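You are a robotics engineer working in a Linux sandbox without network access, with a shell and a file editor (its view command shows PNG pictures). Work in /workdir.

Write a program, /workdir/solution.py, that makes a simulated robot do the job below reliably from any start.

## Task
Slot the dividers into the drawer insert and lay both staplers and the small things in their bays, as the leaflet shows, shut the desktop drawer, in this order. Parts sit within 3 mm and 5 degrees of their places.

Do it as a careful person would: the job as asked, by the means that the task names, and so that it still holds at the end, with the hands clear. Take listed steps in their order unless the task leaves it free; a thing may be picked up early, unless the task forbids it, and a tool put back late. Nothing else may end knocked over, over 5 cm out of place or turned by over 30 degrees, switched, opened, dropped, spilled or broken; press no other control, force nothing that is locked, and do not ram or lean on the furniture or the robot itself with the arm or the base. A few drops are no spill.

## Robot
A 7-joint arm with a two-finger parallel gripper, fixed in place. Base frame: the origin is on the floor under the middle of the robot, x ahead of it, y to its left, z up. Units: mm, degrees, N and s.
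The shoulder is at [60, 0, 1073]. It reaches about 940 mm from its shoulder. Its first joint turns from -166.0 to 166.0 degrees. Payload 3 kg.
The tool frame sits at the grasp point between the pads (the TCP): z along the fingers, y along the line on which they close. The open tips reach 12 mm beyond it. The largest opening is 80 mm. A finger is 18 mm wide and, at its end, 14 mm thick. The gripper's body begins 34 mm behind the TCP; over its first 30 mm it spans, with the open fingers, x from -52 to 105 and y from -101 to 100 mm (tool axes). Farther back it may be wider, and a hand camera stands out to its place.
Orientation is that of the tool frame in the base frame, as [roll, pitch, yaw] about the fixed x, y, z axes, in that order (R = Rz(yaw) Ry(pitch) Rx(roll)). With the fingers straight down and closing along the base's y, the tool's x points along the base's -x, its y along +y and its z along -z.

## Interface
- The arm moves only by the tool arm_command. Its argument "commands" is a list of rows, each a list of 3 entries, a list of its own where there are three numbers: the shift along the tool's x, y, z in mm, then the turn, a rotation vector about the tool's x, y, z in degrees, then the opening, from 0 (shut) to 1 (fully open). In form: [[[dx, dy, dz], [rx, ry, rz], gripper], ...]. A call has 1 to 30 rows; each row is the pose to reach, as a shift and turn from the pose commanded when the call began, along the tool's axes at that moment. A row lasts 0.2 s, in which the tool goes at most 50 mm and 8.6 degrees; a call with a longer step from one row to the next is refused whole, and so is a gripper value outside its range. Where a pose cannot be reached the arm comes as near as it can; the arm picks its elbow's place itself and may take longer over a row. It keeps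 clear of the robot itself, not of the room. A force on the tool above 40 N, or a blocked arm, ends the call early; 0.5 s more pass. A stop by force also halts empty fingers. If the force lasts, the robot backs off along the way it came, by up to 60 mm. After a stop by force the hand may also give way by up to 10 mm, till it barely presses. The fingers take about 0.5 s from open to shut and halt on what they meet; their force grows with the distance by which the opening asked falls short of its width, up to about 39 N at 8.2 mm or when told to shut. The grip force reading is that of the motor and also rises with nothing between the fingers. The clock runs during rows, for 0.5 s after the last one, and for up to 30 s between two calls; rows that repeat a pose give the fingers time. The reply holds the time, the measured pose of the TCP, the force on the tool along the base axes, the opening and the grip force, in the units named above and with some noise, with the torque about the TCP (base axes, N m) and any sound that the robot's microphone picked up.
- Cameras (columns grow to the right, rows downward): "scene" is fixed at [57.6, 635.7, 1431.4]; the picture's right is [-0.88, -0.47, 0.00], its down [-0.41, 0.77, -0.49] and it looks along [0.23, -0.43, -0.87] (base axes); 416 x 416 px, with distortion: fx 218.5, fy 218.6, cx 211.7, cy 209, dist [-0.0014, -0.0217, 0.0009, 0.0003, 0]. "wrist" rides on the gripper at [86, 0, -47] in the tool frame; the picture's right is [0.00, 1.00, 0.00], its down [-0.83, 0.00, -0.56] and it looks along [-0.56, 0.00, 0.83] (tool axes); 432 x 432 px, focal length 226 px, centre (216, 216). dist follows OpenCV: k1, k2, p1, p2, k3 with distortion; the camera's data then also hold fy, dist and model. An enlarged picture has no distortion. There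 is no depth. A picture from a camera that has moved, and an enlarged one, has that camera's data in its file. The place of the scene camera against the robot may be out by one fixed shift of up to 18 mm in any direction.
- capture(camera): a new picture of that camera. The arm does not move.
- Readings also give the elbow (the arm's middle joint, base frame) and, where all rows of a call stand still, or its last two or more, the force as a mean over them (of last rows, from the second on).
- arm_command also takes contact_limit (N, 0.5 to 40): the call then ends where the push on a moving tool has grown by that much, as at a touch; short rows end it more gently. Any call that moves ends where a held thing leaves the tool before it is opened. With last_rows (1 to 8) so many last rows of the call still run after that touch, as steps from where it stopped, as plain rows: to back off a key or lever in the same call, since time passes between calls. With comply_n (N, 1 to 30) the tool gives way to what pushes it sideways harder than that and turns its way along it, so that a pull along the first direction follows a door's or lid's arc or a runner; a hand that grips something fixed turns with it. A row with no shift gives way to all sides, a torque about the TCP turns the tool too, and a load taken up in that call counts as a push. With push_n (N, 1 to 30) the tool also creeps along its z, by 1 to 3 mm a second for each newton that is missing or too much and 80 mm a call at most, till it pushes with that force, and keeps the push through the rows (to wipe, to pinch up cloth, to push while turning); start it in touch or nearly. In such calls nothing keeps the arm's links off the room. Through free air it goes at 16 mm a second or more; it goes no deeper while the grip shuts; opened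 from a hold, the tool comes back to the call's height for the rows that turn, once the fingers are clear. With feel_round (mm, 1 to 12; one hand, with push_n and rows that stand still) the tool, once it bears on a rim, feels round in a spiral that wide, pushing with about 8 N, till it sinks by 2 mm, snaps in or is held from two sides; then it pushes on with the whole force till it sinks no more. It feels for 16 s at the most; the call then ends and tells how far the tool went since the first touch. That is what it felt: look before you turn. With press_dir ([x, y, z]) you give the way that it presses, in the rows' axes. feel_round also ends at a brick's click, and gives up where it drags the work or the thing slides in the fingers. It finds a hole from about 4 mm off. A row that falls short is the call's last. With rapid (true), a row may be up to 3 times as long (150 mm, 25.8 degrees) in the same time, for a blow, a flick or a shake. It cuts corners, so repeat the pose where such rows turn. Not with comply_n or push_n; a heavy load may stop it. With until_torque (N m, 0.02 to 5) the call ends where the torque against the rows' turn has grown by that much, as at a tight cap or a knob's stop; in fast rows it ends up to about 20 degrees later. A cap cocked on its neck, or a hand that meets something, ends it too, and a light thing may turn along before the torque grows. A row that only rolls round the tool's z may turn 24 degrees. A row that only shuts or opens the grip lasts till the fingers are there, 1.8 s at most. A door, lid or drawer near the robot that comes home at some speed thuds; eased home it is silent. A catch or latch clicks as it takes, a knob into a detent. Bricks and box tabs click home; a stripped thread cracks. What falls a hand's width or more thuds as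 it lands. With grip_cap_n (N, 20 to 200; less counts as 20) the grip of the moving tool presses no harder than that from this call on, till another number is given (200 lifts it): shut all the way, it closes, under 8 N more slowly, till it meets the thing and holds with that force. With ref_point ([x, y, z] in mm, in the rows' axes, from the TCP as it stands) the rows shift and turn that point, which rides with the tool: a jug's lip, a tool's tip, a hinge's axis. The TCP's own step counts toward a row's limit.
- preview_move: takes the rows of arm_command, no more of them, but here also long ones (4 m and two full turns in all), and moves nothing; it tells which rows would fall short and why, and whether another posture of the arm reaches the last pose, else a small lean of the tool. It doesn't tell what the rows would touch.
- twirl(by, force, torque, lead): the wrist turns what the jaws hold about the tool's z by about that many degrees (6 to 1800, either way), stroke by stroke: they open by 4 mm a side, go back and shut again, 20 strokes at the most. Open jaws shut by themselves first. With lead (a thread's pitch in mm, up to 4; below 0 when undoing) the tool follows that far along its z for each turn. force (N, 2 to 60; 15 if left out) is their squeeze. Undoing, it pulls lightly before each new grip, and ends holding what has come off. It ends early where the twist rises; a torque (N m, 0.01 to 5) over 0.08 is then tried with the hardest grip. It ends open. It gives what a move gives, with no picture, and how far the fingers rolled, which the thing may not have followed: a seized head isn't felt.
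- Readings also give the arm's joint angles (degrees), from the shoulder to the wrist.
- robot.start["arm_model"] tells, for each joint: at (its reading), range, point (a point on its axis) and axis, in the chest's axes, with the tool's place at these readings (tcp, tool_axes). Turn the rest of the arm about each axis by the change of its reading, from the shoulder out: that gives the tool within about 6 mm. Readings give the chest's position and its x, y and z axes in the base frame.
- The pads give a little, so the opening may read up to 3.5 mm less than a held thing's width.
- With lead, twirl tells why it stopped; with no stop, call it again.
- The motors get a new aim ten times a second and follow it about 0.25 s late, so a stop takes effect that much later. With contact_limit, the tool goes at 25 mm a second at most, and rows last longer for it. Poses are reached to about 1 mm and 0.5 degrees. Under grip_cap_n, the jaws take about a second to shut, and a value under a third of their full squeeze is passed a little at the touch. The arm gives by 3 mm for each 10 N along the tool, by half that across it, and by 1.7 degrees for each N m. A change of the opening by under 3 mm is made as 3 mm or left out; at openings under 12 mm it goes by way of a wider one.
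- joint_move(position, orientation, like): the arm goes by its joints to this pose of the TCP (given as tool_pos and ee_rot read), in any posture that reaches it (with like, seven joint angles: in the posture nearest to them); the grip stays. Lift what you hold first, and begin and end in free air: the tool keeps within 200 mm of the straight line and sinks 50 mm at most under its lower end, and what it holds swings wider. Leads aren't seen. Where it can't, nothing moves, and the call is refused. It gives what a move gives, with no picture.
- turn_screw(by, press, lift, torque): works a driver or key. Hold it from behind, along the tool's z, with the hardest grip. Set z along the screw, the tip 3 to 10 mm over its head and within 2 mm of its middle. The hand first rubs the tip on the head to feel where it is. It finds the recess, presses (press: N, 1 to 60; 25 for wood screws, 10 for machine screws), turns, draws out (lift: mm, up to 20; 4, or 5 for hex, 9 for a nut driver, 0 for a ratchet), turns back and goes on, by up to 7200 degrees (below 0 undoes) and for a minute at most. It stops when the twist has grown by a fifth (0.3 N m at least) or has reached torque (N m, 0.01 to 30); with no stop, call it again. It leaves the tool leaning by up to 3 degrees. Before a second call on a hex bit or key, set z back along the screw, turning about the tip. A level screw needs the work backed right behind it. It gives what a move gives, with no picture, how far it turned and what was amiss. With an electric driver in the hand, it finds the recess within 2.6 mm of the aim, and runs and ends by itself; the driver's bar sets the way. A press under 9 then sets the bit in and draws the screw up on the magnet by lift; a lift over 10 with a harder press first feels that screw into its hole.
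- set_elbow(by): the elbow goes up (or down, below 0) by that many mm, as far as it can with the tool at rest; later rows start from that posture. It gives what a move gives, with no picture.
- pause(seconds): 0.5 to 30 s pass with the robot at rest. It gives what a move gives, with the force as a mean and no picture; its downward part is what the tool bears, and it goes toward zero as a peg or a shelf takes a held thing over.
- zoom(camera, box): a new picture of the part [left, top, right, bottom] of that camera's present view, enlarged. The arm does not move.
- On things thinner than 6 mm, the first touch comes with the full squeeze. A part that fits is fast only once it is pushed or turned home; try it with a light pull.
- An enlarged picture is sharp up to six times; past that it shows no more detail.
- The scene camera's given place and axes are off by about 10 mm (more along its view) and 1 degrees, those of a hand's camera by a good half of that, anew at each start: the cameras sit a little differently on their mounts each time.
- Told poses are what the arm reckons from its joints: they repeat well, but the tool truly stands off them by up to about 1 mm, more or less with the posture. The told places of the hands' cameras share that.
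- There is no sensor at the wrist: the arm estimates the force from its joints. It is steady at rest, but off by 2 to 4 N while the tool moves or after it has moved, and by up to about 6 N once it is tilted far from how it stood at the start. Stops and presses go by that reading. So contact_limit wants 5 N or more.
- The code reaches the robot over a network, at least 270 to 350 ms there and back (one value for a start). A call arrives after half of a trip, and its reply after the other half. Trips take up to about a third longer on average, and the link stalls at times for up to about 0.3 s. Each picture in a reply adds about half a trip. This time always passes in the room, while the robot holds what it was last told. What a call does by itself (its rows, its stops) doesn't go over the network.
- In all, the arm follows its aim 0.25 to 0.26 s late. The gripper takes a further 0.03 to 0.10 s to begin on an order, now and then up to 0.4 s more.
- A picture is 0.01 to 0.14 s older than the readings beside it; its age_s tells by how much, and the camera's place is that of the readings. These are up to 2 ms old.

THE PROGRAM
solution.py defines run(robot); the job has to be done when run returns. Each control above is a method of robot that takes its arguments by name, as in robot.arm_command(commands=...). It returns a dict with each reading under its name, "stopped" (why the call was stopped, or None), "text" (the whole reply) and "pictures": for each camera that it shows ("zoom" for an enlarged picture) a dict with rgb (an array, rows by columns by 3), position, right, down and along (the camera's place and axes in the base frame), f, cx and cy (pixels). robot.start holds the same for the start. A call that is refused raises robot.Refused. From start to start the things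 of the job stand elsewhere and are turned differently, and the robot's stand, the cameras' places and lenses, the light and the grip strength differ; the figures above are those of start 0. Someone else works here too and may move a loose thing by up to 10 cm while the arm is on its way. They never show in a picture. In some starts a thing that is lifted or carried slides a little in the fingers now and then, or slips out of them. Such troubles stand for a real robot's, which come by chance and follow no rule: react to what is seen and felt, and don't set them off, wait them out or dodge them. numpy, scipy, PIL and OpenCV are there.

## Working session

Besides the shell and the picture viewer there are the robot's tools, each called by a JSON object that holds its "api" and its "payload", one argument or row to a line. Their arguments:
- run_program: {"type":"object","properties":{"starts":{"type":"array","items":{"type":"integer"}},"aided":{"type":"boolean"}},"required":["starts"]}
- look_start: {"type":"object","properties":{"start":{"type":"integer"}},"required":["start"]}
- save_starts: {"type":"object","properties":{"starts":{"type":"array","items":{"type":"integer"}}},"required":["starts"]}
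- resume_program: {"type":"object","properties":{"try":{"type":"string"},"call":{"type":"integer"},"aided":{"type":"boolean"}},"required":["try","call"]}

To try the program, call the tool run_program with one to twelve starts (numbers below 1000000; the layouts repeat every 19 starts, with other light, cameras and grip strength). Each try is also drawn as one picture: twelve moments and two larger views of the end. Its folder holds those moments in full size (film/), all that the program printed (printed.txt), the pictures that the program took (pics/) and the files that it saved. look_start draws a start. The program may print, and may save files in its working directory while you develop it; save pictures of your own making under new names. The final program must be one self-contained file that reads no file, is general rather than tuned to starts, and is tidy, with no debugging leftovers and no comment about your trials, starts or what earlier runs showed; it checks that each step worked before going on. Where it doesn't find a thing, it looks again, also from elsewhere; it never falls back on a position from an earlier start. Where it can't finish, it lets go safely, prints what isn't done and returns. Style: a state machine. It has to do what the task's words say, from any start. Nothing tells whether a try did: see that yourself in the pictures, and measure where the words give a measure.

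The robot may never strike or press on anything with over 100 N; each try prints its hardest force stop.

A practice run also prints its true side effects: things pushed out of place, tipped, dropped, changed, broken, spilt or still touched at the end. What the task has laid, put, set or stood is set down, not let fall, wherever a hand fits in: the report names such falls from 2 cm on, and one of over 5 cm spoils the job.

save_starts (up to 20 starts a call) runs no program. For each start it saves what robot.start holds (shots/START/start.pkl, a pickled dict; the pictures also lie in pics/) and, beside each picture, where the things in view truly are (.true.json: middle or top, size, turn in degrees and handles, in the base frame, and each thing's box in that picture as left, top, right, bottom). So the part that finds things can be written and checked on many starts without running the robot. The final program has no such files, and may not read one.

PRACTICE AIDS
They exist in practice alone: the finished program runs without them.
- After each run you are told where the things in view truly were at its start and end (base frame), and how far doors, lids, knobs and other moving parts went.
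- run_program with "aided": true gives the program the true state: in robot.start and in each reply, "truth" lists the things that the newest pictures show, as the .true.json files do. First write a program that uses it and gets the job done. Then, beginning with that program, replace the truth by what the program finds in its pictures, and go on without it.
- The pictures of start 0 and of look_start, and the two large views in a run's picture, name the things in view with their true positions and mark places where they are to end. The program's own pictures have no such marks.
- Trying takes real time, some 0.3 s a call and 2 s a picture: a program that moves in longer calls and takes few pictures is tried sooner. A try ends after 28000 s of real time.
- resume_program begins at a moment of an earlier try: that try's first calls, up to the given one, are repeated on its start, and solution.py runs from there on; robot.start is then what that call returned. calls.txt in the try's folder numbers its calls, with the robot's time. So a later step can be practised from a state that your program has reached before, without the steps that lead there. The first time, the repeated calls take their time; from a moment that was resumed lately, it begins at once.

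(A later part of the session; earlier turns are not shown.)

```bash
cd /workdir && cat src/30_vision.py
```

```text
# ---------------------------------------------------------------------------------------
# Seeing
# ---------------------------------------------------------------------------------------

def ramp(values, low, high):
    return np.clip((values - low) / (high - low), 0.0, 1.0)


def sample(image, pixels):
    """Bilinear values at an array of pixel positions; 0 outside the image."""
    x, y = pixels[..., 0], pixels[..., 1]
    inside = (x >= 0) & (y >= 0) & (x < image.shape[1] - 1) & (y < image.shape[0] - 1)
    x, y = np.where(inside, x, 0.0), np.where(inside, y, 0.0)
    i, j = y.astype(int), x.astype(int)
    a, b = y - i, x - j
    return inside * ((image[i, j] * (1 - b) + image[i, j + 1] * b) * (1 - a)
                     + (image[i + 1, j] * (1 - b) + image[i + 1, j + 1] * b) * a)


@dataclass
class Lens:
    """What is learnt about a camera: its offset from the told pose, and its colour cast."""
    mount: np.ndarray = field(default_factory=lambda: np.eye(4))
    gains: np.ndarray = field(default_factory=lambda: np.ones(3))


class View:
    """A picture with its camera, and the hand as far as it stands in the way."""

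    def __init__(self, picture, lens, hand=NO_BOXES):
        axes = np.array([picture["right"], picture["down"], picture["along"]], float).T
        self.told = pose(Rotation.from_matrix(axes).as_matrix(), picture["position"])
        self.lens, self.hand, self.focal = lens, hand, float(picture["f"])
        self.centre = np.array([picture["cx"], picture["cy"]], float) - 0.5
        rgb = np.asarray(picture["rgb"], np.float32)
        if picture.get("dist") is not None:
            matrix = np.array([[self.focal, 0, self.centre[0]], [0, self.focal, self.centre[1]], UP])
            rgb = cv2.undistort(rgb, matrix, np.array(picture["dist"], float))
        self.rgb = cv2.GaussianBlur(rgb, (0, 0), 0.8)
        self.maps = {}

    @property
    def camera(self):
        return self.told @ self.lens.mount

    def pixels(self, local):
        return local[..., :2] / np.maximum(local[..., 2:], 5.0) * self.focal + self.centre

    def project(self, points):
        return self.pixels(apply(inv(self.camera), points))

    def shows(self, points, screens=NO_BOXES, border=4):
        pixels = self.project(points)
        inside = ((pixels > border) & (pixels < np.array(self.rgb.shape[1::-1]) - 1 - border)).all(-1)
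        return inside & ~hidden(self.camera[:3, 3], points, np.concatenate([self.hand, screens]))

    def map(self, kind):
        if kind not in self.maps:
            self.maps[kind] = colour_map(self.rgb * self.lens.gains.astype(np.float32), kind)
        return self.maps[kind]


def colour_map(rgb, kind):
    """How much each pixel looks like the given kind of surface, from 0 to about 1."""
    red, green, blue = np.moveaxis(rgb, -1, 0)
    light = rgb.mean(-1)
    a, b = (red - green) / (red + green + 20), (green - blue) / (green + blue + 20)
    wood = ramp(a + b, 0.10, 0.18)
    level = np.average(light, weights=wood + 1e-6)
    return {
        "light": lambda: light / 60,
        "pale": lambda: rgb.min(-1) / 80,
        "wood": lambda: wood,
        "dark": lambda: (1 - wood) * ramp(light / level, 0.95, 0.7) * (light > 1),
        "white": lambda: (1 - wood) * ramp(light / level, 1.0, 1.25),
        "cream": lambda: ramp(np.hypot(a, b), 0.11, 0.05) * ramp(light, 80, 115),
        "ridge": lambda: ramp(cv2.morphologyEx(rgb.min(-1), cv2.MORPH_TOPHAT, np.ones((13, 13))), 10, 30),
        "red": lambda: ramp(a - 0.7 * np.maximum(b, 0), 0.06, 0.32),
        "blue": lambda: ramp(-b, 0.04, 0.22) * ramp(a - b, -0.1, 0.0),
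        "green": lambda: ramp(np.minimum(b, 0) - a, 0.02, 0.18),
        "orange": lambda: (ramp(a + 0.6 * b, 0.22, 0.40) * ramp(a - 0.33 * b, 0.0, 0.03)
                           * ramp(b - 0.6 * a, 0.0, 0.05)),
        "yellow": lambda: ramp(b - a, 0.10, 0.32) * ramp(a - 0.42 * b, 0.0, -0.03),
    }[kind]()


def edge_samples(view, frame, edges, screens, spacing=4.0):
    """Visible points along directed edges, and the image normals towards the darker side."""
    to_camera = inv(view.camera) @ frame
    ends = view.pixels(apply(to_camera, edges))
    counts = np.clip(norm(ends[:, 1] - ends[:, 0], axis=1) / spacing, 1, 120).astype(int)
    which = np.repeat(np.arange(len(edges)), counts)
    share = np.array([(k + 0.5) / n for n in counts for k in range(n)])[:, None]
    along = (edges[:, 1] - edges[:, 0])[which]
    points = edges[which, 0] + share * along
    ahead = unit(view.pixels(apply(to_camera, points + unit(along)))
                 - view.pixels(apply(to_camera, points)))
    seen = view.shows(apply(frame, points), screens)
    return points[seen], (ahead[:, ::-1] * (-1, 1))[seen]


def nearest_steps(image, pixels, normals, reach):
    """Offset (pixels) and strength of the best fall of the image along each normal."""
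    span = int(min(reach.max(), 40)) + 2
    offsets = np.arange(-span - 1, span + 2)
    spots = pixels[:, None] + offsets[:, None] * normals[:, None]
    profile = sample(image, np.clip(spots, 0, np.array(image.shape[::-1]) - 1.01))
    fall, offsets = (profile[:, :-2] - profile[:, 2:]) / 2, offsets[1:-1]
    peak = (fall[:, 1:-1] >= fall[:, :-2]) & (fall[:, 1:-1] > fall[:, 2:])
    closeness = np.maximum(1 - (offsets[1:-1] / (reach[:, None] + 1)) ** 2, 0)
    merit = peak * fall[:, 1:-1] * closeness
    each, best = np.arange(len(fall)), merit.argmax(1) + 1
    before, top, after = fall[each, best - 1], fall[each, best], fall[each, best + 1]
    fraction = np.clip(0.5 * (after - before) / np.maximum(2 * top - before - after, 1e-6), -1, 1)
    return offsets[best] + fraction, np.where(merit.max(1) > 0, top, 0.0)


@dataclass
class Fit:
    pose: np.ndarray
    support: float = 0.0
    count: int = 0


def fit_edges(views, outline, frame, slack, reaches, screens=NO_BOXES, mount_slack=None, noise=1.0):
    """Move frame until its outline lies on the edges in the views.

    outline(view, frame) gives directed edges by kind of colour map. slack says how far each of
    the frame's six freedoms may be off; with mount_slack the camera's mount is adjusted as well.
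    """
    lens = views[0].lens
    first_frame, first_mount = frame, lens.mount
    scale = np.r_[slack, np.zeros(6) if mount_slack is None else mount_slack]
    basis = np.diag(scale)[scale > 0]
    values = np.zeros(len(basis))

    def unpack(trial):
        change = trial @ basis
        return first_frame @ twist(change[:6]), first_mount @ twist(change[6:])

    def misses(trial, matches):
        body, mount = unpack(trial)
        return np.concatenate([
            ((view.pixels(apply(inv(view.told @ mount) @ body, points)) - found) * normals).sum(1)
            for view, points, found, normals in matches])

    for reach in reaches:
        matches, strengths, sizes = [], [], []
        for view, kind, edges in [(v, *item) for v in views for item in outline(v, frame).items()]:
            points, normals = edge_samples(view, frame, edges, screens)
            if len(points):
                local = apply(inv(view.camera) @ frame, points)
                pixels, size = view.pixels(local), local[:, 2] / view.focal
                offset, strength = nearest_steps(
                    view.map(kind), pixels, normals, np.maximum(reach / size, 2.0))
                matches.append((view, points, pixels + offset[:, None] * normals, normals))
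                strengths.append(strength)
                sizes.append(size)
        if not matches:
            return Fit(first_frame)
        trust, size = ramp(np.concatenate(strengths), 0.015, 0.05), np.concatenate(sizes)
        for spread in (reach, reach / 2, reach / 4, reach / 4):
            miss = misses(values, matches) * size
            slope = np.array([misses(values + step, matches) * size - miss
                              for step in 1e-3 * np.eye(len(values))]).T / 1e-3
            weighted = slope.T * trust / (noise + noise * (miss / spread) ** 2) ** 2
            values -= np.linalg.solve(weighted @ slope + np.eye(len(values)), weighted @ miss + values)
        frame, lens.mount = unpack(values)
    close = abs(misses(values, matches)) * size < np.maximum(1.0, size)
    return Fit(frame, float(np.mean(close & (trust > 0.3))), len(close))


def climb(score, start, spread, rounds=10, crowd=200):
    """The pose near start with the best score, by random search that narrows round by round."""
    chance = np.random.default_rng(0)
    mean, cover = np.zeros(6), np.diag(np.square(spread, dtype=float))
    best, best_score = mean, -np.inf
    for _ in range(rounds):
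        trials = np.vstack([best, mean, chance.multivariate_normal(mean, cover, crowd)])
        scores = score(start @ twist(trials))
        elite = trials[np.argsort(-scores)[:crowd // 8]]
        best, best_score = elite[0], scores.max()
        cover = 0.15 * cover + 0.85 * (elite - mean).T @ (elite - mean) / len(elite)
        mean = elite.mean(0)
    return start @ twist(best), float(best_score)


def best_of(score, groups, spread):
    """The best pose and its score, climbing from the winners of the best few groups of poses."""
    winners = np.array([group[score(group).argmax()] for group in groups])
    return max((climb(score, winner, spread) for winner in winners[np.argsort(-score(winners))[:4]]),
               key=lambda found: found[1])


def lattice(xs, ys, z):
    return np.array([(x, y, z) for x in xs for y in ys], float)


DRAWER_PATTERN = (
    ("dark", lattice((-145, -120, 0, 120, 145), (-75, -50, 0, 70, 93), RIM)),
    ("white", lattice((-158, -130, 0, 130, 158), (103, 130, 210, 300), UNIT_TOP)),
    ("wood", np.vstack([lattice((-150, -75, 0, 75, 150), (-113,), 841),
                        lattice((-185, 185), (-90, -30, 30), RIM),
                        lattice((-215, 215), (150, 250), UNIT_TOP)])))


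def spot_drawer(view):
    """Rough pose of the open drawer, a dark tray before a white unit on wood, and its score."""
    def score(frames):
        to_camera = inv(view.camera) @ frames
        return np.prod([sample(view.map(kind), view.pixels(apply(to_camera, points))).mean(-1)
                        for kind, points in DRAWER_PATTERN], axis=0)

    places = [(x, y) for x in range(-300, 901, 25) for y in range(-900, 901, 25)
              if 300 < math.hypot(x, y) < 950]
    frames = [twist([(x, y, 0, 0, 0, yaw) for x, y in places]) for yaw in range(0, 360, 10)]
    return best_of(score, frames, (15, 15, 0, 0, 0, 5))


def spot_rack(views, standing, guess):
    """Pose of the rack from the pale tops of the dividers that stand in it, given with their slots."""
    points = np.vstack([apply(slot, lattice((0,), np.linspace(-0.48, 0.48, 12) * part.size[1], 18))
                        for part, slot in standing.items()])
    ridges = [(view, cv2.GaussianBlur(view.map("ridge"), (0, 0), 4)) for view in views]

    def score(frames):
        shown = sum(sample(ridge, view.pixels(apply(inv(view.camera) @ frames, points))).mean(-1)
                    for view, ridge in ridges)
        return shown * (1 + 0.02 * frames[:, :3, 0] @ guess[:3, 0])

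    places = shift(*combinations(range(-120, 121, 5), range(-120, 121, 20)))
    return best_of(score, [guess @ turn("z", yaw) @ places for yaw in range(0, 360, 4)], (2, 8, 0, 0, 0, 2))[0]


def insert_outline(view, frame):
    """The floor and the rim of the insert, both lighter than the walls between them."""
    floor = loop(-INNER_X, INNER_X, -INNER_Y, INNER_Y, FLOOR)
    rim = loop(-INNER_X, INNER_X, -INNER_Y, INNER_Y, RIM)[:, ::-1]
    eye = apply(inv(frame), view.camera[:3, 3])
    inward = np.cross(UP, unit(floor[:, 1] - floor[:, 0]))
    facing = ((eye - floor[:, 0]) * inward).sum(1) > 0.12 * (eye[2] - FLOOR)
    return {"light": np.concatenate([floor[facing], rim[facing]])}


def unit_outline(view, frame):
    return {"white": loop(-165, 165, 96, 320, UNIT_TOP)[[0, 1, 3]]}


def drawer_outline(view, frame):
    return {"wood": loop(-153, 153, -105, 96, 796)[[0, 1, 3], ::-1], **unit_outline(view, frame)}


def edge_sides(mesh, eye):
    """1 or -1 for the edges with the body's colour on their left or right only, else 0."""
    left, right = (eye @ mesh[:, k].T > (mesh[:, 0] * mesh[:, k]).sum(1) for k in (2, 3))
    return left.astype(int) - right


def silhouette(mesh, view, frame):
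    sides = edge_sides(mesh, apply(inv(frame), view.camera[:3, 3]))
    return np.concatenate([mesh[sides > 0, :2], mesh[sides < 0, 1::-1]])


def covered(view, boxes, grow=0):
    """Mask of the pixels in which the boxes show."""
    mask = np.zeros(view.rgb.shape[:2], np.uint8)
    grid = np.array(list(itertools.product(np.linspace(-1, 1, 5), repeat=3)))
    for local in apply(inv(view.camera) @ boxes, grid):
        pixels = view.pixels(local[local[:, 2] > 10]).round().astype(np.int32)
        if len(pixels):
            cv2.fillConvexPoly(mask, cv2.convexHull(pixels), 1)
    return cv2.dilate(mask, np.ones((2 * grow + 1,) * 2)) > 0


def enclosed(mesh, view, sums, frames, samples=10):
    """For each pose the sum of an image, given as running row sums, inside the mesh's outline."""
    to_camera = inv(view.camera) @ frames
    sides = edge_sides(mesh, inv(to_camera)[:, :3, 3])
    trial, edge = np.nonzero(sides)
    ends = view.pixels(apply(to_camera[trial], mesh[edge, :2]))
    run = ends[:, 1] - ends[:, 0]
    spots = ends[:, :1] + run[:, None] * ((np.arange(samples) + 0.5) / samples)[:, None]
    spots[..., 0] = np.clip(spots[..., 0] - 0.5, 0, sums.shape[1] - 1.01)
    return np.bincount(trial, -sides[trial, edge] * run[:, 1] * sample(sums, spots).mean(1), len(frames))


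def blobs(view, part, lookalikes, height):
    """Places at that height where patches of the part's colour show, the largest first."""
    mask = (view.map(part.colour) > 0.5) & ~covered(view, np.concatenate([view.hand, lookalikes]), 2)
    _, _, stats, centres = cv2.connectedComponentsWithStats(mask.astype(np.uint8))
    rays = np.c_[(centres - view.centre) / view.focal, np.ones(len(centres))] @ view.camera[:3, :3].T
    depths = (height - view.camera[2, 3]) / np.minimum(rays[:, 2], -0.05)
    areas = stats[:, cv2.CC_STAT_AREA] * (depths / view.focal) ** 2
    least = 0.08 * part.size[1] * max(part.size[0], part.size[2])
    return [view.camera[:3, 3] + depths[i] * rays[i] for i in np.argsort(-areas) if i and areas[i] > least]


def crossing(views, part, near, lookalikes):
    """Where the lines of sight to the part's colour meet, or None if no view shows it."""
    matrix, vector, seen = 0.002 * np.eye(3), 0.002 * near, False
    for view in views:
        spots = [spot for spot in blobs(view, part, lookalikes, near[2]) if norm(spot - near) < 130]
        if spots:
            ray = unit(spots[0] - view.camera[:3, 3])
            across = np.eye(3) - np.outer(ray, ray)
            matrix, vector, seen = matrix + across, vector + across @ spots[0], True
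    return np.linalg.solve(matrix, vector) if seen else None


def lowest(part, frames):
    corners = part.mesh[:, 0] if part.kind in ("tape", "remover") else CUBE * part.size / 2
    return apply(frames, corners)[..., 2].min(-1)


class Match:
    """Scores poses of a part: its colour inside the outline counts for, any other against.

    Nothing counts where a lookalike shows, and nothing counts against where a screen may hide it.
    """

    def __init__(self, part, views, near, screens, lookalikes):
        self.part, self.views, self.sums, self.areas = part, views, [], []
        for view in views:
            vote = 2 * view.map(part.colour) - 1
            unknown = covered(view, np.concatenate([view.hand, lookalikes]), 1) | covered(view, screens) & (vote < 0)
            weight = ~unknown * (apply(inv(view.camera), near)[2] / view.focal) ** 2 / len(views)
            self.sums.append(np.cumsum(weight * vote, axis=1))
            self.areas.append(np.cumsum(weight, axis=1))

    def total(self, images, frames):
        return sum(enclosed(self.part.mesh, view, sums, frames) for view, sums in zip(self.views, images))

    def __call__(self, frames):
        sunk = np.maximum(DESK_TOP - 1 - lowest(self.part, frames), 0)
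        return self.total(self.sums, frames) - 0.3 * self.part.size[1] * sunk

    def share(self, frame):
        """How much of the visible outline is filled with the part's colour."""
        return 0.5 + 0.5 * self.total(self.sums, frame[None])[0] / (self.total(self.areas, frame[None])[0] + 100)

    def search(self, near):
        """The best pose round near for each way in which the part can lie, the best first."""
        lies = {"divider": [(0, 0), (0, 55), (0, 90)], "tape": [(0, 0), (0, 60)],
                "stapler": [(0, 0), (0, 90), (0, -90)]}.get(
            self.part.kind, [(0, 0), (0, 90), (0, -90), (0, 180), (90, 0), (-90, 0)])
        offsets = shift(*combinations(*[(-12, 0, 12)] * 3))
        found = []
        for lie in lies:
            trials = offsets @ (shift(*near) @ turn("xyz", *lie, range(0, 360, 20)))[:, None]
            scores = self(trials.reshape(-1, 4, 4)).reshape(len(trials), -1)
            first = scores.max(1).argmax()
            for k in (first, (first + 9) % 18):
                frame, _ = climb(self, trials[k, scores[k].argmax()], (6, 8, 6, 5, 8, 10), 8, 120)
                frame, score = climb(self, frame, (2, 2, 2, 3, 6, 3), 8, 120)
                found.append((score * (1 + 0.03 * frame[2, 2]), frame))
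        return [frame for _, frame in sorted(found, key=lambda pair: -pair[0])]

    def levelled(self, frame):
        """The best pose near frame in which the part stands square on one of the surfaces."""
        half = self.part.size[2] / 2
        height = min((DESK_TOP, BASE_TOP, FLOOR, UNIT_TOP), key=lambda z: abs(z + half - frame[2, 3]))
        start = shift(*frame[:2, 3], height + half) @ turn("z", bearing(frame[:3, 1]) - 90)
        return climb(self, start, (2, 2, 0, 0, 0, 3), 8, 80)[0]


def part_outline(part):
    """A thing shows by its colour; of a divider the faces that look up are the lightest."""
    def outline(view, frame):
        if part.kind != "divider":
            return {part.colour: silhouette(part.mesh, view, frame)}
        lit = part.mesh.copy()
        lit[:, 2:] *= (lit[:, 2:] @ frame[2, :3] > 0.4)[..., None]
        return {"pale": silhouette(lit, view, frame)}
    return outline


def fit_divider(part, views, frame, screens):
    roll = 0 if abs(frame[2, 0]) < 0.4 else 5
    return fit_edges(views, part_outline(part), frame, (4, 6, 4, 2, roll, 2), (7, 4, 2, 1.5), screens)


def fit_thing(match, frame, screens):
    """The pose near frame that fits the thing's outline; standing square if that fits as well."""
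    level = match.levelled(frame)
    scores = match(np.array([level, frame]))
    start, slack = (level, (2, 2, 0, 0, 0, 3)) if scores[0] > 0.97 * scores[1] else (frame, (2, 2, 2, 3, 3, 3))
    return fit_edges(match.views, part_outline(match.part), start, slack, (3, 2, 1.5), screens)


def right_way_round(part, views, frame):
    """Of the four poses with a divider's outline, the one that agrees with its notch and its last pose."""
    before = frame if part.pose is None else part.pose

    def merit(option):
        notch = np.array(part.notch) + (2 * option[2, 0], 0, 0)
        gap, beside = (apply(option, notch + rows(0, *combinations(ys, (-4, 0, 4))))
                       for ys in ((-1.2, 0, 1.2), (-9, -7, 7, 9)))
        contrast = np.mean([sample(view.map("pale"), view.project(beside)).mean()
                            - sample(view.map("pale"), view.project(gap)).mean() for view in views])
        return contrast * abs(option[2, 0]) + np.diag(inv(before) @ option)[1:3] @ (0.3, 0.05)

    return max(frame @ turn("xz", *combinations((0, 180), (0, 180))), key=merit) if part.notch else frame


def fit_held_end(view, frame, corner):
    """How far a held divider lies from frame along its length, by where its top ends at corner."""
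    side, steps = np.sign(corner[1]), np.arange(-9, 9, 0.1)
    points = apply(frame, corner + lattice((-1, 0, 1), side * steps, 0))
    profile = sample(view.map("pale"), view.project(points)).reshape(3, -1).mean(0)
    fall = profile[:-10] - profile[10:]
    first = (fall > 0.5 * fall.max()).argmax()
    return side * steps[5 + first + fall[first:first + 12].argmax()] if fall.max() > 0.15 else None
```

```bash
cd /workdir && cat src/40_arm.py src/45_looking.py
```

```text
# ---------------------------------------------------------------------------------------
# Moving
# ---------------------------------------------------------------------------------------

SHOULDER = np.array([60.0, 0.0, 1073.0])
CRUISE = 870.0
CAMERA = shift(86.2, 0, -46.5) @ turn("YZ", -34.3, 90)


class Setback(Exception):
    """A step did not work out; the message says what was seen or felt."""


def azimuth(points):
    return bearing(points - SHOULDER)


def spin_of(frames):
    """How far the hand is turned about its own axis from the middle of the last joint's range."""
    x, z = frames[..., :3, 0], frames[..., :3, 2]
    upright = x + x[..., 2:] / (1 + 1e-9 - z[..., 2:]) * (z - UP)
    return wrap(bearing(-upright) - azimuth(frames[..., :3, 3]) - 40)


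def lean_of(frame):
    return unit(np.cross(-UP, frame[:3, 2])) * angle_between(-UP, frame[:3, 2])


def within_reach(frames):
    """Whether the arm reaches these tool poses without coming near its own body."""
    z = frames[..., :3, 2]
    wrist = frames[..., :3, 3] - 207 * z - SHOULDER
    along = (wrist * z).sum(-1)
    across = np.sqrt(np.maximum((wrist ** 2).sum(-1) - along ** 2, 0))
    corners = apply(frames, [(106, 0, -60), (0, 103, -70), (0, -103, -70), (0, 0, -260)])
    clear = norm((corners - SHOULDER)[..., :2], axis=-1).min(-1) > 215
    outward = (z * unit(wrist * (1, 1, 0))).sum(-1)
    return (np.hypot(along, across - 88) < 708) & clear & (abs(spin_of(frames)) < 160) & (outward < 0.66)


def route(start, goal, step, swing):
    """Poses along the straight line, turning the way that the last joint allows, eased at both ends."""
    first, last = (np.r_[f[:3, 3], lean_of(f), spin_of(f) + azimuth(f[:3, 3]) + 40] for f in (start, goal))
    change = last - first
    count = max(1, math.ceil(max(norm(change[:3]) / step, (norm(change[3:6]) + abs(change[6])) / swing)))
    shares = np.r_[0.4, np.ones(count - 1), 0.45, 0.15] if count > 1 and step > 5 else np.ones(count)
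    return [twist(row[:6]) @ down(row[6]) for row in first + np.outer(np.cumsum(shares) / shares.sum(), change)]


class Arm:
    """Drives the robot by absolute poses; aim is the pose that it was last told."""

    def __init__(self, robot):
        self.robot, self.lens = robot, Lens()
        self.read(robot.start)
        self.aim, self.opening, self.landings = self.pose, self.width, 1
        self.held_width, self.lost = 0.0, False

    def read(self, reply):
        self.reply, self.width = reply, reply["width"]
        self.pose = shift(*reply["tool_pos"]) @ turn("xyz", *reply["ee_rot"])
        self.force = np.array(reply.get("mean force", reply["force"]))

    def send(self, poses, **options):
        steps = inv(self.aim) @ np.array(poses)
        rows = [[step[:3, 3].round(3).tolist(), rotvec(step).round(4).tolist(), self.opening / 80]
                for step in steps]
        self.read(self.robot.arm_command(commands=rows, **options))
        self.aim = poses[-1]

    def move(self, goal, step=40.0, swing=8.0, settle=0, touch=None, bearing_on=False):
        """Go to goal. With touch (N), stop at a contact and tell whether there was one."""
        start = self.aim
        turning = norm(rotvec(inv(start) @ goal)) > 0.2
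        poses = route(start, goal if turning else pose(start[:3, :3], goal[:3, 3]), step, swing)
        poses += poses[-1:] * settle
        for chunk in np.array_split(poses, math.ceil(len(poses) / 22)):
            self.send(chunk, **({"contact_limit": touch} if touch else {}))
            if self.reply["stopped"] or "out of reach" in self.reply["text"]:
                return self.stopped(start, turning, touch)
            self.check_hold()
        if not touch and not bearing_on:
            error = inv(self.aim) @ self.pose
            self.landings = 1 if norm(error[:3, 3]) > 2 else min(self.landings + 1, 8)
            self.aim = self.aim @ twist(np.r_[error[:3, 3], rotvec(error) * turning] / self.landings)
        return False

    def travel(self, goal, load=NO_BOXES):
        """Go to goal over the top of all that is on the desk; load holds boxes in the tool frame."""
        boxes = np.concatenate([hand_boxes(self.opening), load])
        poses = np.array([self.aim] + route(self.aim, goal, 40, 8))
        height = CRUISE + (poses[:, 2, 3] - bottoms(poses[:, None] @ boxes).min(1)).max()
        for end in (self.aim, goal):
            if end[2, 3] < height - 3:
                self.move(shift(z=height - end[2, 3]) @ end, 30)
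        self.move(goal, 30, settle=1)

    def creep(self, goal, step=5.0, touch=8.0):
        """Go to goal through what should be free air."""
        if self.move(goal, step, 2.0, touch=touch):
            raise Setback("something was in the way")

    def approach(self, goal):
        """Travel to above goal, and come down with care where things may stand."""
        margin = RIM + 30 - bottoms(goal @ hand_boxes(self.opening)).min()
        self.travel(shift(z=max(margin, 0.0)) @ goal)
        if margin > 0:
            self.creep(goal)

    def stopped(self, start, turning, touch):
        reason, self.landings = self.reply["stopped"] or "out of reach", 0
        if touch and "as much as was asked" in reason:
            way = unit(self.aim[:3, 3] - start[:3, 3])
            reached = start[:3, 3] + way * (way @ (self.pose[:3, 3] - start[:3, 3]))
            self.aim = pose((self.pose if turning else start)[:3, :3], reached)
            self.check_hold()
            return True
        self.aim = self.pose
        self.check_hold()
        raise Setback(f"the arm stopped: {reason}")

    def check_hold(self):
        if self.width < 0.4 * self.held_width:
            self.held_width, self.lost = 0.0, True
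            raise Setback("it left the fingers")

    def set_fingers(self, opening):
        self.opening, self.held_width = float(np.clip(opening, 0, 80)), 0.0
        self.send([self.aim] * 2)

    def view(self, target=None, radius=0.0):
        """A picture of the wrist camera; enlarged to the given ball if there is one."""
        if target is None:
            picture = self.robot.capture(camera="wrist")["pictures"]["wrist"]
        else:
            local = apply(inv(self.pose @ CAMERA @ self.lens.mount), target)
            half = int(np.clip(226 * radius / local[2], 36, 215))
            left, top = (np.clip(216 + 226 * local[:2] / local[2], half, 432 - half) - half).astype(int).tolist()
            frame = [left, top, left + 2 * half, top + 2 * half]
            picture = self.robot.zoom(camera="wrist", box=frame)["pictures"]["zoom"]
        hand = hand_boxes(self.width)[:-1] + np.diag([1.0, 0.5, 1.0, 0.0])
        return View(picture, self.lens, self.pose @ hand)


# ---------------------------------------------------------------------------------------
# Keeping track of the desk
# ---------------------------------------------------------------------------------------

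class Desk:
    """Where the furniture and the parts were last seen."""

    def __init__(self):
        self.drawer = self.unit = self.insert = self.rack = None
        self.parts = make_parts()
        self.slots = dict(zip(self.parts, RACK_SLOTS))
        self.racked = dict(self.slots)

    def part_boxes(self, parts):
        return np.array([part.pose @ part.box for part in parts if part.pose is not None]).reshape(-1, 4, 4)

    def obstacles(self, but):
        groups = ((self.drawer, DESK_BOXES), (self.drawer, DRAWER_BOXES), (self.unit, UNIT_BOXES),
                  (self.insert, INSERT_BOXES), (self.rack, RACK_BOXES))
        return np.concatenate([frame @ boxes for frame, boxes in groups if frame is not None]
                              + [self.part_boxes(part for part in self.parts if part.name != but.name)])

    def screens(self, part):
        boxes = self.obstacles(part)
        return boxes[tops(boxes) > FLOOR + 10]

    def lookalikes(self, part):
        if part.kind != "divider":
            return self.drawer @ LEAFLET_BOXES
        others = self.part_boxes(other for other in self.slots if other is not part)
        return np.concatenate([self.drawer @ LEAFLET_BOXES, self.unit @ UNIT_BOXES, others])

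    def holds(self, point):
        """Whether the point lies over the part of the desk top that is in use."""
        x, y, _ = apply(inv(self.drawer), point)
        return abs(x) < 640 and -270 < y < 340

    def taken(self, part, frame):
        """Whether another divider is known to stand at frame."""
        errors = [inv(other.pose) @ frame for other in self.slots if other is not part and other.pose is not None]
        return any(norm(error[[0, 2], 3]) < 3 and abs(error[1, 1]) > 0.99 for error in errors)

    def target(self, part):
        return self.insert @ part.place

    def misfit(self, part):
        """Distance and angle between the part and its place."""
        errors = inv(self.target(part)) @ part.pose @ part.twins
        angles = angle_between(UP, errors[:, :3, 2]) if part.kind == "tape" else norm(rotvec(errors), axis=1)
        return norm(errors[0, :3, 3]), angles.min()

    def fits(self, part):
        distance, angle = self.misfit(part)
        return distance < (2.0 if part.rounds < 4 else 2.7) and angle < (3.0 if part.rounds < 4 else 4.5)


class Eyes:
    """Takes the wrist camera round and enters what it sees on the desk."""

    def __init__(self, arm, desk):
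        self.arm, self.desk = arm, desk

    def station(self, position, heading, pitch):
        """Bring the camera to position, or as near to it as the arm reaches."""
        tool = shift(*position) @ down(heading, pitch) @ shift(*-CAMERA[:3, 3])
        outward = unit((tool[:3, 3] - SHOULDER) * (1, 1, 0))
        options = shift(*np.outer(outward, sorted(range(-300, 201, 10), key=abs))) @ tool
        self.arm.opening = 80.0
        self.arm.travel(options[within_reach(options).argmax()])

    def face(self, target, side, distance):
        """Look down at target at a slant, which keeps the glare off glossy tops."""
        heading = azimuth(target) + side
        self.station(target - distance * down(heading, 30)[:3, 2], heading, 0)

    def circle_round(self, target, radius, sides=(-65, 0, 65)):
        views = []
        for side in sides if spin_of(self.arm.aim) < -40 else sides[::-1]:
            self.face(target, side, max(230, 1.8 * radius))
            views.append(self.arm.view(target, radius))
        return views

    def spot_drawer(self):
        """A wide view of the open drawer, and its rough pose."""
        scene = self.arm.robot.capture(camera="scene")["pictures"]["scene"]
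        towards = azimuth(spot_drawer(View(scene, Lens()))[0][:3, 3])
        for heading in (towards, 0, 45, -45, 90, -90):
            self.station(SHOULDER + apply(turn("z", heading), (370, 0, 185)), heading, -8)
            view = self.arm.view()
            drawer, score = spot_drawer(view)
            if score > 0.4:
                return view, drawer
        raise Setback("no open drawer is in sight")

    def survey(self):
        """Find the drawer, and learn the camera's colour cast and its true place on the hand."""
        self.arm.lens = Lens()
        wide, drawer = self.spot_drawer()
        white = apply(drawer, dict(DRAWER_PATTERN)["white"])
        pixels = wide.project(white[wide.shows(white)])
        self.arm.lens.gains = 220 / np.array([np.median(sample(wide.rgb[..., i], pixels)) for i in range(3)])
        views, close = [wide], []
        for x, y, side, pitch in ((-110, 0, 0, -8), (0, 70, 260, -8), (110, 0, 180, -8), (0, -45, 90, -15)):
            self.station(apply(drawer, (x, y, 1000)), bearing(drawer[:3, 0]) + side, pitch)
            views.append(self.arm.view())
            close += [self.arm.view(apply(drawer, (half, 0, 780)), 120) for half in (-75, 75)]
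        drawer = fit_edges(views, drawer_outline, drawer, (15, 15, 0, 0, 0, 4), (25, 14, 9, 5),
                           drawer @ DRAWER_BOXES[4:], (6, 6, 6, 0.05, 0.05, 0.05)).pose
        screens = drawer @ np.concatenate([DRAWER_BOXES[4:], UNIT_BOXES, INSERT_BOXES[5:]])
        fit = Fit(drawer)
        for group, reaches in ((views, (4, 3, 2, 1.5)), (close, (2, 1.5, 1.5))):
            fit = fit_edges(group, insert_outline, fit.pose, (5, 5, 0, 0, 0, 2), reaches, screens, (6, 6, 6, 1, 1, 1))
        if fit.support < 0.4:
            raise Setback("the insert does not show clearly")
        self.desk.drawer = self.desk.insert = fit.pose
        self.desk.unit = fit_edges(views, unit_outline, fit.pose, (3, 5, 0, 0, 0, 1), (6, 3, 2)).pose

    def track_insert(self):
        """The insert lies loose in the drawer; the dividers that sit in it help to place it."""
        desk = self.desk
        seated = [apply(part.place, loop(-2, 2, -part.size[1] / 2, part.size[1] / 2, 18))
                  for part in desk.slots if part.placed]

        def outline(view, frame):
            return {**insert_outline(view, frame), **({"pale": np.concatenate(seated)} if seated else {})}

        self.station(apply(desk.insert, (0, -45, 1000)), bearing(desk.insert[:3, 1]), -15)
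        views = [self.arm.view(apply(desk.insert, (half, 0, 780)), 120) for half in (-75, 75)]
        screens = np.concatenate([desk.drawer @ DRAWER_BOXES[4:], desk.insert @ INSERT_BOXES[5:],
                                  desk.part_boxes(desk.parts)])
        fits = [fit_edges(views, outline, desk.insert, (4, 8, 0, 0, 0, 2), reaches, screens)
                for reaches in ((4, 2.5, 1.5, 1.5), (16, 8, 4, 2, 1.5))]
        fit = max(fits, key=lambda found: found.support)
        if fit.support < 0.3:
            raise Setback("the insert does not show clearly")
        for part in desk.parts:
            if part.placed:
                part.pose = fit.pose @ inv(desk.insert) @ part.pose
        desk.insert = fit.pose

    def track_rack(self):
        """Find the rack beside the drawer and the dividers that still stand in it."""
        desk = self.desk
        guess = desk.drawer @ shift(-280, -30) if desk.rack is None else desk.rack
        centres = itertools.chain([guess[:3, 3]], self.sightings(next(iter(desk.racked))))
        for x, y, _ in itertools.islice(centres, 4):
            views = self.circle_round(np.array([x, y, POST_TOP + 10]), 160)
            rack = spot_rack(views, desk.racked, pose(guess[:3, :3], (x, y, 0)))
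            fits = {part: fit_divider(part, views, rack @ slot, desk.drawer @ DRAWER_BOXES)
                    for part, slot in desk.racked.items()}
            if max(fit.support for fit in fits.values()) > 0.65:
                desk.rack = rack
                break
        for part, fit in fits.items():
            if fit.support > 0.65:
                part.pose = fit.pose
            else:
                del desk.racked[part]

    def sightings(self, part):
        """Places on the desk where the part's colour shows, from one wide view after another."""
        desk = self.desk
        side = -1 if part.kind == "divider" else 1
        spots = [apply(desk.drawer, (side * x, y, FLOOR))
                 for x, y in ((330, 0), (0, 0), (0, -190), (330, 170), (0, 200), (-330, 0))]
        for spot in spots if part.pose is None else [part.pose[:3, 3]] + spots:
            self.face(spot, 0, 380)
            found = blobs(self.arm.view(), part, desk.lookalikes(part), spot[2] + 10)
            yield from [place for place in found if desk.holds(place)][:2]

    def confirm(self, part, views, frame):
        """The part's pose if the views show it close to frame, else None."""
        desk = self.desk
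        screens = desk.screens(part)
        if part.kind == "divider":
            fit = fit_divider(part, views, frame, screens)
            return fit.pose if fit.support > 0.65 and not desk.taken(part, fit.pose) else None
        match = Match(part, views, frame[:3, 3], screens, desk.lookalikes(part))
        frame = fit_thing(match, frame, screens).pose
        if part.kind == "tape":
            frame = frame @ turn("z", bearing((inv(frame) @ desk.insert)[:3, 0]))
        return frame if match.share(frame) > 0.65 else None

    def identify(self, part, views, near):
        """The part's pose in these views, however it lies, or None."""
        desk = self.desk
        screens, lookalikes = desk.screens(part), desk.lookalikes(part)
        if part.kind == "divider":
            for frame in (part.pose, None if desk.rack is None else desk.rack @ desk.slots[part]):
                if frame is not None and norm(frame[:3, 3] - near) < 60:
                    frame = self.confirm(part, views, frame)
                    if frame is not None:
                        return frame
        spot = crossing(views, part, near, lookalikes)
        if spot is None:
            return None
        frames = Match(part, views, spot, screens, lookalikes).search(spot)
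        if part.kind != "divider":
            return self.confirm(part, views, frames[0])
        fits = [fit_divider(part, views, frame, screens) for frame in frames]
        fit = max(fits, key=lambda found: found.support * found.count * (not desk.taken(part, found.pose)))
        return right_way_round(part, views, fit.pose) if fit.support > 0.5 else None

    def examine(self, part, near):
        """Look for the part from three sides, once more if it lies off the middle of the views."""
        for _ in range(2):
            frame = self.identify(part, self.circle_round(near, part.size[1] / 2 + 45), near)
            if frame is None:
                return False
            part.pose, off, near = frame, norm(frame[:3, 3] - near), frame[:3, 3]
            if off < 35:
                break
        return True

    def find(self, part):
        """Update the part's pose: where it is expected, else wherever its colour shows."""
        if part.kind == "divider" and self.desk.racked and not self.near_drawer(part):
            self.track_rack()
        return (part in self.desk.racked
                or part.pose is not None and self.examine(part, part.pose[:3, 3])
                or any(self.examine(part, near) for near in self.sightings(part)))

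    def still_there(self, part):
        """Whether the thing between the fingers lies as it was last seen."""
        match = Match(part, [self.arm.view()], part.pose[:3, 3], self.desk.screens(part), NO_BOXES)
        return match.share(part.pose) > 0.45

    def near_drawer(self, part):
        return part.pose is not None and abs((inv(self.desk.drawer) @ part.pose)[0, 3]) < INNER_X
```

```bash
cd /workdir && cat src/50_planning.py
```

```text
# ---------------------------------------------------------------------------------------
# Planning
# ---------------------------------------------------------------------------------------

DEPTHS = (1.5, 3, 6, 8, 10, 13, 16, 20, 25)
OFFSETS = (0, 6, -6, 14, -14, 28, -28, 44, -44, 60, -60, 78, -78)
DROPS = (0, 2, 4, 6, 8, 10, 12, 15, 18, 21, 24, 28)
LET_GO = 2.5


@dataclass
class Carry:
    """Close the fingers at grip and open them at release; hold is the part in the tool frame."""
    grip: np.ndarray
    hold: np.ndarray
    target: np.ndarray
    drop: float
    opening: float
    width: float
    depth: float
    final: bool = True

    @property
    def release(self):
        return shift(z=self.drop) @ self.target @ inv(self.hold)


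@dataclass
class Stroke:
    """Move the fingertips from start by change: bearing on the part, or behind it."""
    start: np.ndarray
    change: np.ndarray
    opening: float
    on_top: bool


def lean(tools):
    return angle_between(-UP, tools[..., :3, 2])


def usable(tools):
    return (lean(tools) < 56) & within_reach(tools)


def clearance(tools, openings, obstacles):
    """The room round the hand at each pose; its body is kept a little farther off than its fingers."""
    boxes = hand_boxes(0) + np.reshape(openings, (-1, 1, 1, 1)) * (hand_boxes(1) - hand_boxes(0))
    room = gaps(tools[:, None] @ boxes, obstacles)
    return np.minimum(room[:, :8].min(1), room[:, 8:].min(1) - 2.5)


def pinch_grips(part, pinch):
    """Grips with the fingers closing on one line: tool poses, holds, widths, spans, depths, merits.

    The hand swings about that line and may be canted against it; the part then turns to lie
    flat on the pads as they close.
    """
    length, width, _ = part.size[abs(pinch[:3, :3]).argmax(0)]
    thin = part.kind == "divider"
    cants = range(-50, 51, 10) if width < 6 else range(-20, 21, 5)
    ways = rows(*combinations(range(0, 360, 5), (0, 180), cants))
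    ways = ways[lean(part.pose @ pinch @ turn("YZX", *ways.T)) < 51]
    offsets = [offset for offset in OFFSETS if abs(offset) <= (length / 2 - 11 if thin else 0.12 * length)]
    way, offset = combinations(np.arange(len(ways)), offsets)
    middles = pinch @ shift(offset) @ turn("YZ", *ways[way, :2].T)
    normals = part.mesh[:, 2]
    heights = (part.mesh[:, 0] * normals).sum(1) - middles[:, :3, 3] @ normals.T
    slopes = -middles[:, :3, 2] @ normals.T
    entries = np.where(slopes > 0.05, heights / np.maximum(slopes, 0.05), np.inf).min(1)

    k, depth = combinations(np.arange(len(middles)), DEPTHS)
    entry, cant = entries[k], ways[way[k], 2]
    sine, cosine = np.sin(np.radians(abs(cant))), np.cos(np.radians(cant))
    extra = np.minimum(depth + width / 2 * sine, 2 * entry * cosine) * sine / cosine
    bite = depth - width / 2 * sine
    skin = middles[k] @ shift(z=-entry)
    tools = part.pose @ skin @ turn("x", cant) @ shift(0, np.sign(cant) * extra / 2, depth - TIP)
    holds = inv(skin @ shift(z=depth - TIP))
    merit = (10 * np.minimum(bite / np.clip(entry, 7, 25), 1) - 0.05 * depth - 0.12 * abs(cant)
             - (0.04 if thin else 0.15) * abs(offset[k]) - 0.04 * lean(tools))
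    span = width * cosine + extra
    keep = (bite > 0.45 * entry) & (span < 76) & usable(tools)
    return [column[keep] for column in (tools, holds, np.full(len(k), width), span, depth, merit)]


def plan_carry(part, targets, costs, obstacles, most_drop, hold_test=None):
    """The best way to take the part where it lies and set it down at one of the targets, or None."""
    columns = [np.concatenate(group) for group in zip(*(pinch_grips(part, pinch) for pinch in part.pinches))]
    tools, holds, widths, spans, depths, merits = columns
    best, best_score = None, -np.inf
    order = np.argsort(-merits)
    for batch in np.array_split(order, len(order) // 150 + 1):
        if not len(batch) or merits[batch[0]] - costs.min() < best_score:
            break
        pairs = usable(targets @ inv(holds[batch])[:, None])
        keep = pairs.any(1) & (True if hold_test is None else hold_test(holds[batch]))
        batch, pairs = batch[keep], pairs[keep]
        openings = np.minimum(spans[batch] + np.array([[16], [8], [3]]), 80)
        rooms = np.array([clearance(tools[batch], opening, obstacles) for opening in openings])
        ease = np.where(rooms > 0, np.minimum(rooms, 4) + np.minimum(openings - spans[batch], 12) / 3 - 8, -np.inf)
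        own = gaps(tools[batch, None] @ hand_boxes(0)[8:], [part.pose @ part.box]).min(1) > 3
        grip, target = np.nonzero(pairs & (own & np.isfinite(ease.max(0)))[:, None])
        scores = merits[batch[grip]] + 0.5 * ease.max(0)[grip] - costs[target]
        for drop in [drop for drop in DROPS if drop <= most_drop]:
            hopeful = scores - 0.4 * drop > best_score
            grip, target, scores = grip[hopeful], target[hopeful], scores[hopeful]
            if not len(grip):
                break
            releases = shift(z=drop) @ targets[target] @ inv(holds[batch[grip]])
            room = clearance(releases, widths[batch[grip]] + LET_GO, obstacles)
            totals = np.where(room > 0, scores - 0.4 * drop - 0.02 * lean(releases), -np.inf)
            i = totals.argmax()
            if totals[i] > best_score:
                k, opening = batch[grip[i]], openings[ease[:, grip[i]].argmax(), grip[i]]
                best = Carry(tools[k], holds[k], targets[target[i]], drop, opening, widths[k], depths[k])
                best_score = totals[i]
    return best


def plan_fitting(part, desk):
    """Carry the part straight to its place."""
    def end_in_view(holds):
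        corners = apply(holds, CUBE * part.size / 2) - CAMERA[:3, 3]
        return (corners[..., 0] < 0.08 * corners[..., 2]).all(1)

    target, obstacles = desk.target(part), desk.obstacles(part)
    if part.kind == "divider":
        plan = plan_carry(part, target @ part.twins, np.zeros(len(part.twins)), obstacles, 12, end_in_view)
        return plan and replace(plan, hold=plan.hold @ inv(plan.target) @ target, target=target)
    twin, tilt = combinations(np.arange(len(part.twins)), (0, -8) if part.kind == "tape" else (0,))
    edge = shift(0, part.size[1] / 2, -part.size[2] / 2)
    targets = target @ edge @ turn("x", tilt) @ inv(edge) @ part.twins[twin]
    return plan_carry(part, targets, 0.1 * abs(tilt), obstacles, 28)


def plan_parking(part, desk):
    """Set the part down on the drawer unit so that it can be taken in a better way.

    A divider is laid flat with its top edge over the unit's front, a thing as upright as can be.
    """
    if part.kind == "divider":
        twins = np.concatenate([part.twins, turn("z", [180])])
        targets, costs = desk.unit @ shift(0, 101, UNIT_TOP + 2) @ turn("zx", 90, 90) @ twins, np.zeros(len(twins))
    else:
        tilts = [(0, 0)] + [tilt for a in (15, -15, 30, -30, 90, -90) for tilt in ((a, 0), (0, a))
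                            if abs(a) < angle_between(UP, part.pose[:3, 2]) - 30]
        k, yaw = combinations(np.arange(len(tilts)), range(0, 360, 30))
        tilts = np.array(tilts)[k]
        frames = turn("z", yaw) @ pose(part.place[:3, :3]) @ turn("xy", *tilts.T)
        depth = abs(frames[:, 1, :3]) @ part.size / 2
        targets = desk.unit @ shift(0, 125 + 0.4 * depth, UNIT_TOP - lowest(part, frames)) @ frames
        costs = 0.15 * abs(tilts).sum(1) + 0.01 * abs(wrap(yaw))
    plan = plan_carry(part, targets, costs, desk.obstacles(part), 8)
    return plan and replace(plan, final=False)


def fingertips(point, headings, opening):
    """Tool poses, upright or leaning, that put the lowest edge of the fingertips level with point."""
    frames = down(*combinations(headings, (0, 10, -10, 20, -20), (0, 10, -10, 20, -20))) @ shift(z=-TIP)
    return shift(*point[:2], point[2] - bottoms(frames[:, None] @ hand_boxes(opening)[:2]).min(1)) @ frames


def best_stroke(starts, path, opening, obstacles, on_top):
    """Of the start poses, the most upright one with room for the hand all along the path."""
    tools = (path[:, None] @ starts).reshape(-1, 4, 4)
    room = np.where(usable(tools), clearance(tools, opening, obstacles), -1).reshape(len(path), -1).min(0)
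    merit = np.where(room > 0, np.minimum(room, 4) - 0.3 * lean(starts) - 0.005 * abs(spin_of(starts)), -np.inf)
    return Stroke(starts[merit.argmax()], path[-1], opening, on_top) if room.max() > 0 else None


def plan_drag(part, desk):
    """Bear on top of a part that lies nearly right: press a divider home, slide a thing to its place."""
    target = desk.target(part)
    frame = max(part.pose @ part.twins, key=lambda twin: np.trace(inv(target) @ twin))
    error = inv(target) @ frame
    yaw = 0.0 if part.kind == "tape" else bearing(error[:3, 0])
    if part.kind == "divider":
        close, change = norm(error[:2, 3]) < 1.5 and error[2, 3] < 18 and abs(yaw) < 2, np.eye(4)
    else:
        close = norm(error[:2, 3]) < 28 and error[2, 3] < 4 and abs(yaw) < 40
        change = shift(*target[:2, 3]) @ turn("z", -yaw) @ shift(*-frame[:2, 3])
    if not close or angle_between(UP, frame[:3, 2]) > 10:
        return None
    opening = max(part.size[0] - 32, 0.0)
    top = apply(frame, (0, 0, part.size[2] / 2))
    starts = fingertips(top, bearing(frame[:3, 0]) + np.arange(0, 360, 15), opening)
    return best_stroke(starts, np.array([np.eye(4), change]), opening, desk.obstacles(part), True)


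def plan_push(part, desk):
    """Push a part that leaves no room for the fingers the shortest way to where it can be taken."""
    obstacles = desk.obstacles(part)
    body = shift(z=2) @ part.pose @ block(*(part.size - 2))
    for distance, axis, sign in itertools.product((30, 55, 85, 120), (1, 0, 2), (1, -1)):
        along = sign * part.pose[:3, axis]
        way = unit(along * (1, 1, 0))
        path = shift(*np.outer(way, np.linspace(0, distance, 8)))
        room = gaps(path @ body, obstacles)
        if (abs(along[2]) > 0.7 or room.min() < min(room[0], 0) - 0.5
                or not desk.holds(part.pose[:3, 3] + (distance + 80) * way)):
            continue
        behind = part.pose[:3, 3] - along * part.size[axis] / 2 - 14 * way - 0.5 * UP
        stroke = best_stroke(fingertips(behind, bearing(way) + np.array([0, 180]), 0.0), path, 0.0, obstacles, False)
        moved = replace(part, pose=shift(*(distance - 12) * way) @ part.pose)
        if stroke and (plan_parking(moved, desk) or plan_fitting(moved, desk)):
            return stroke
    return None
```

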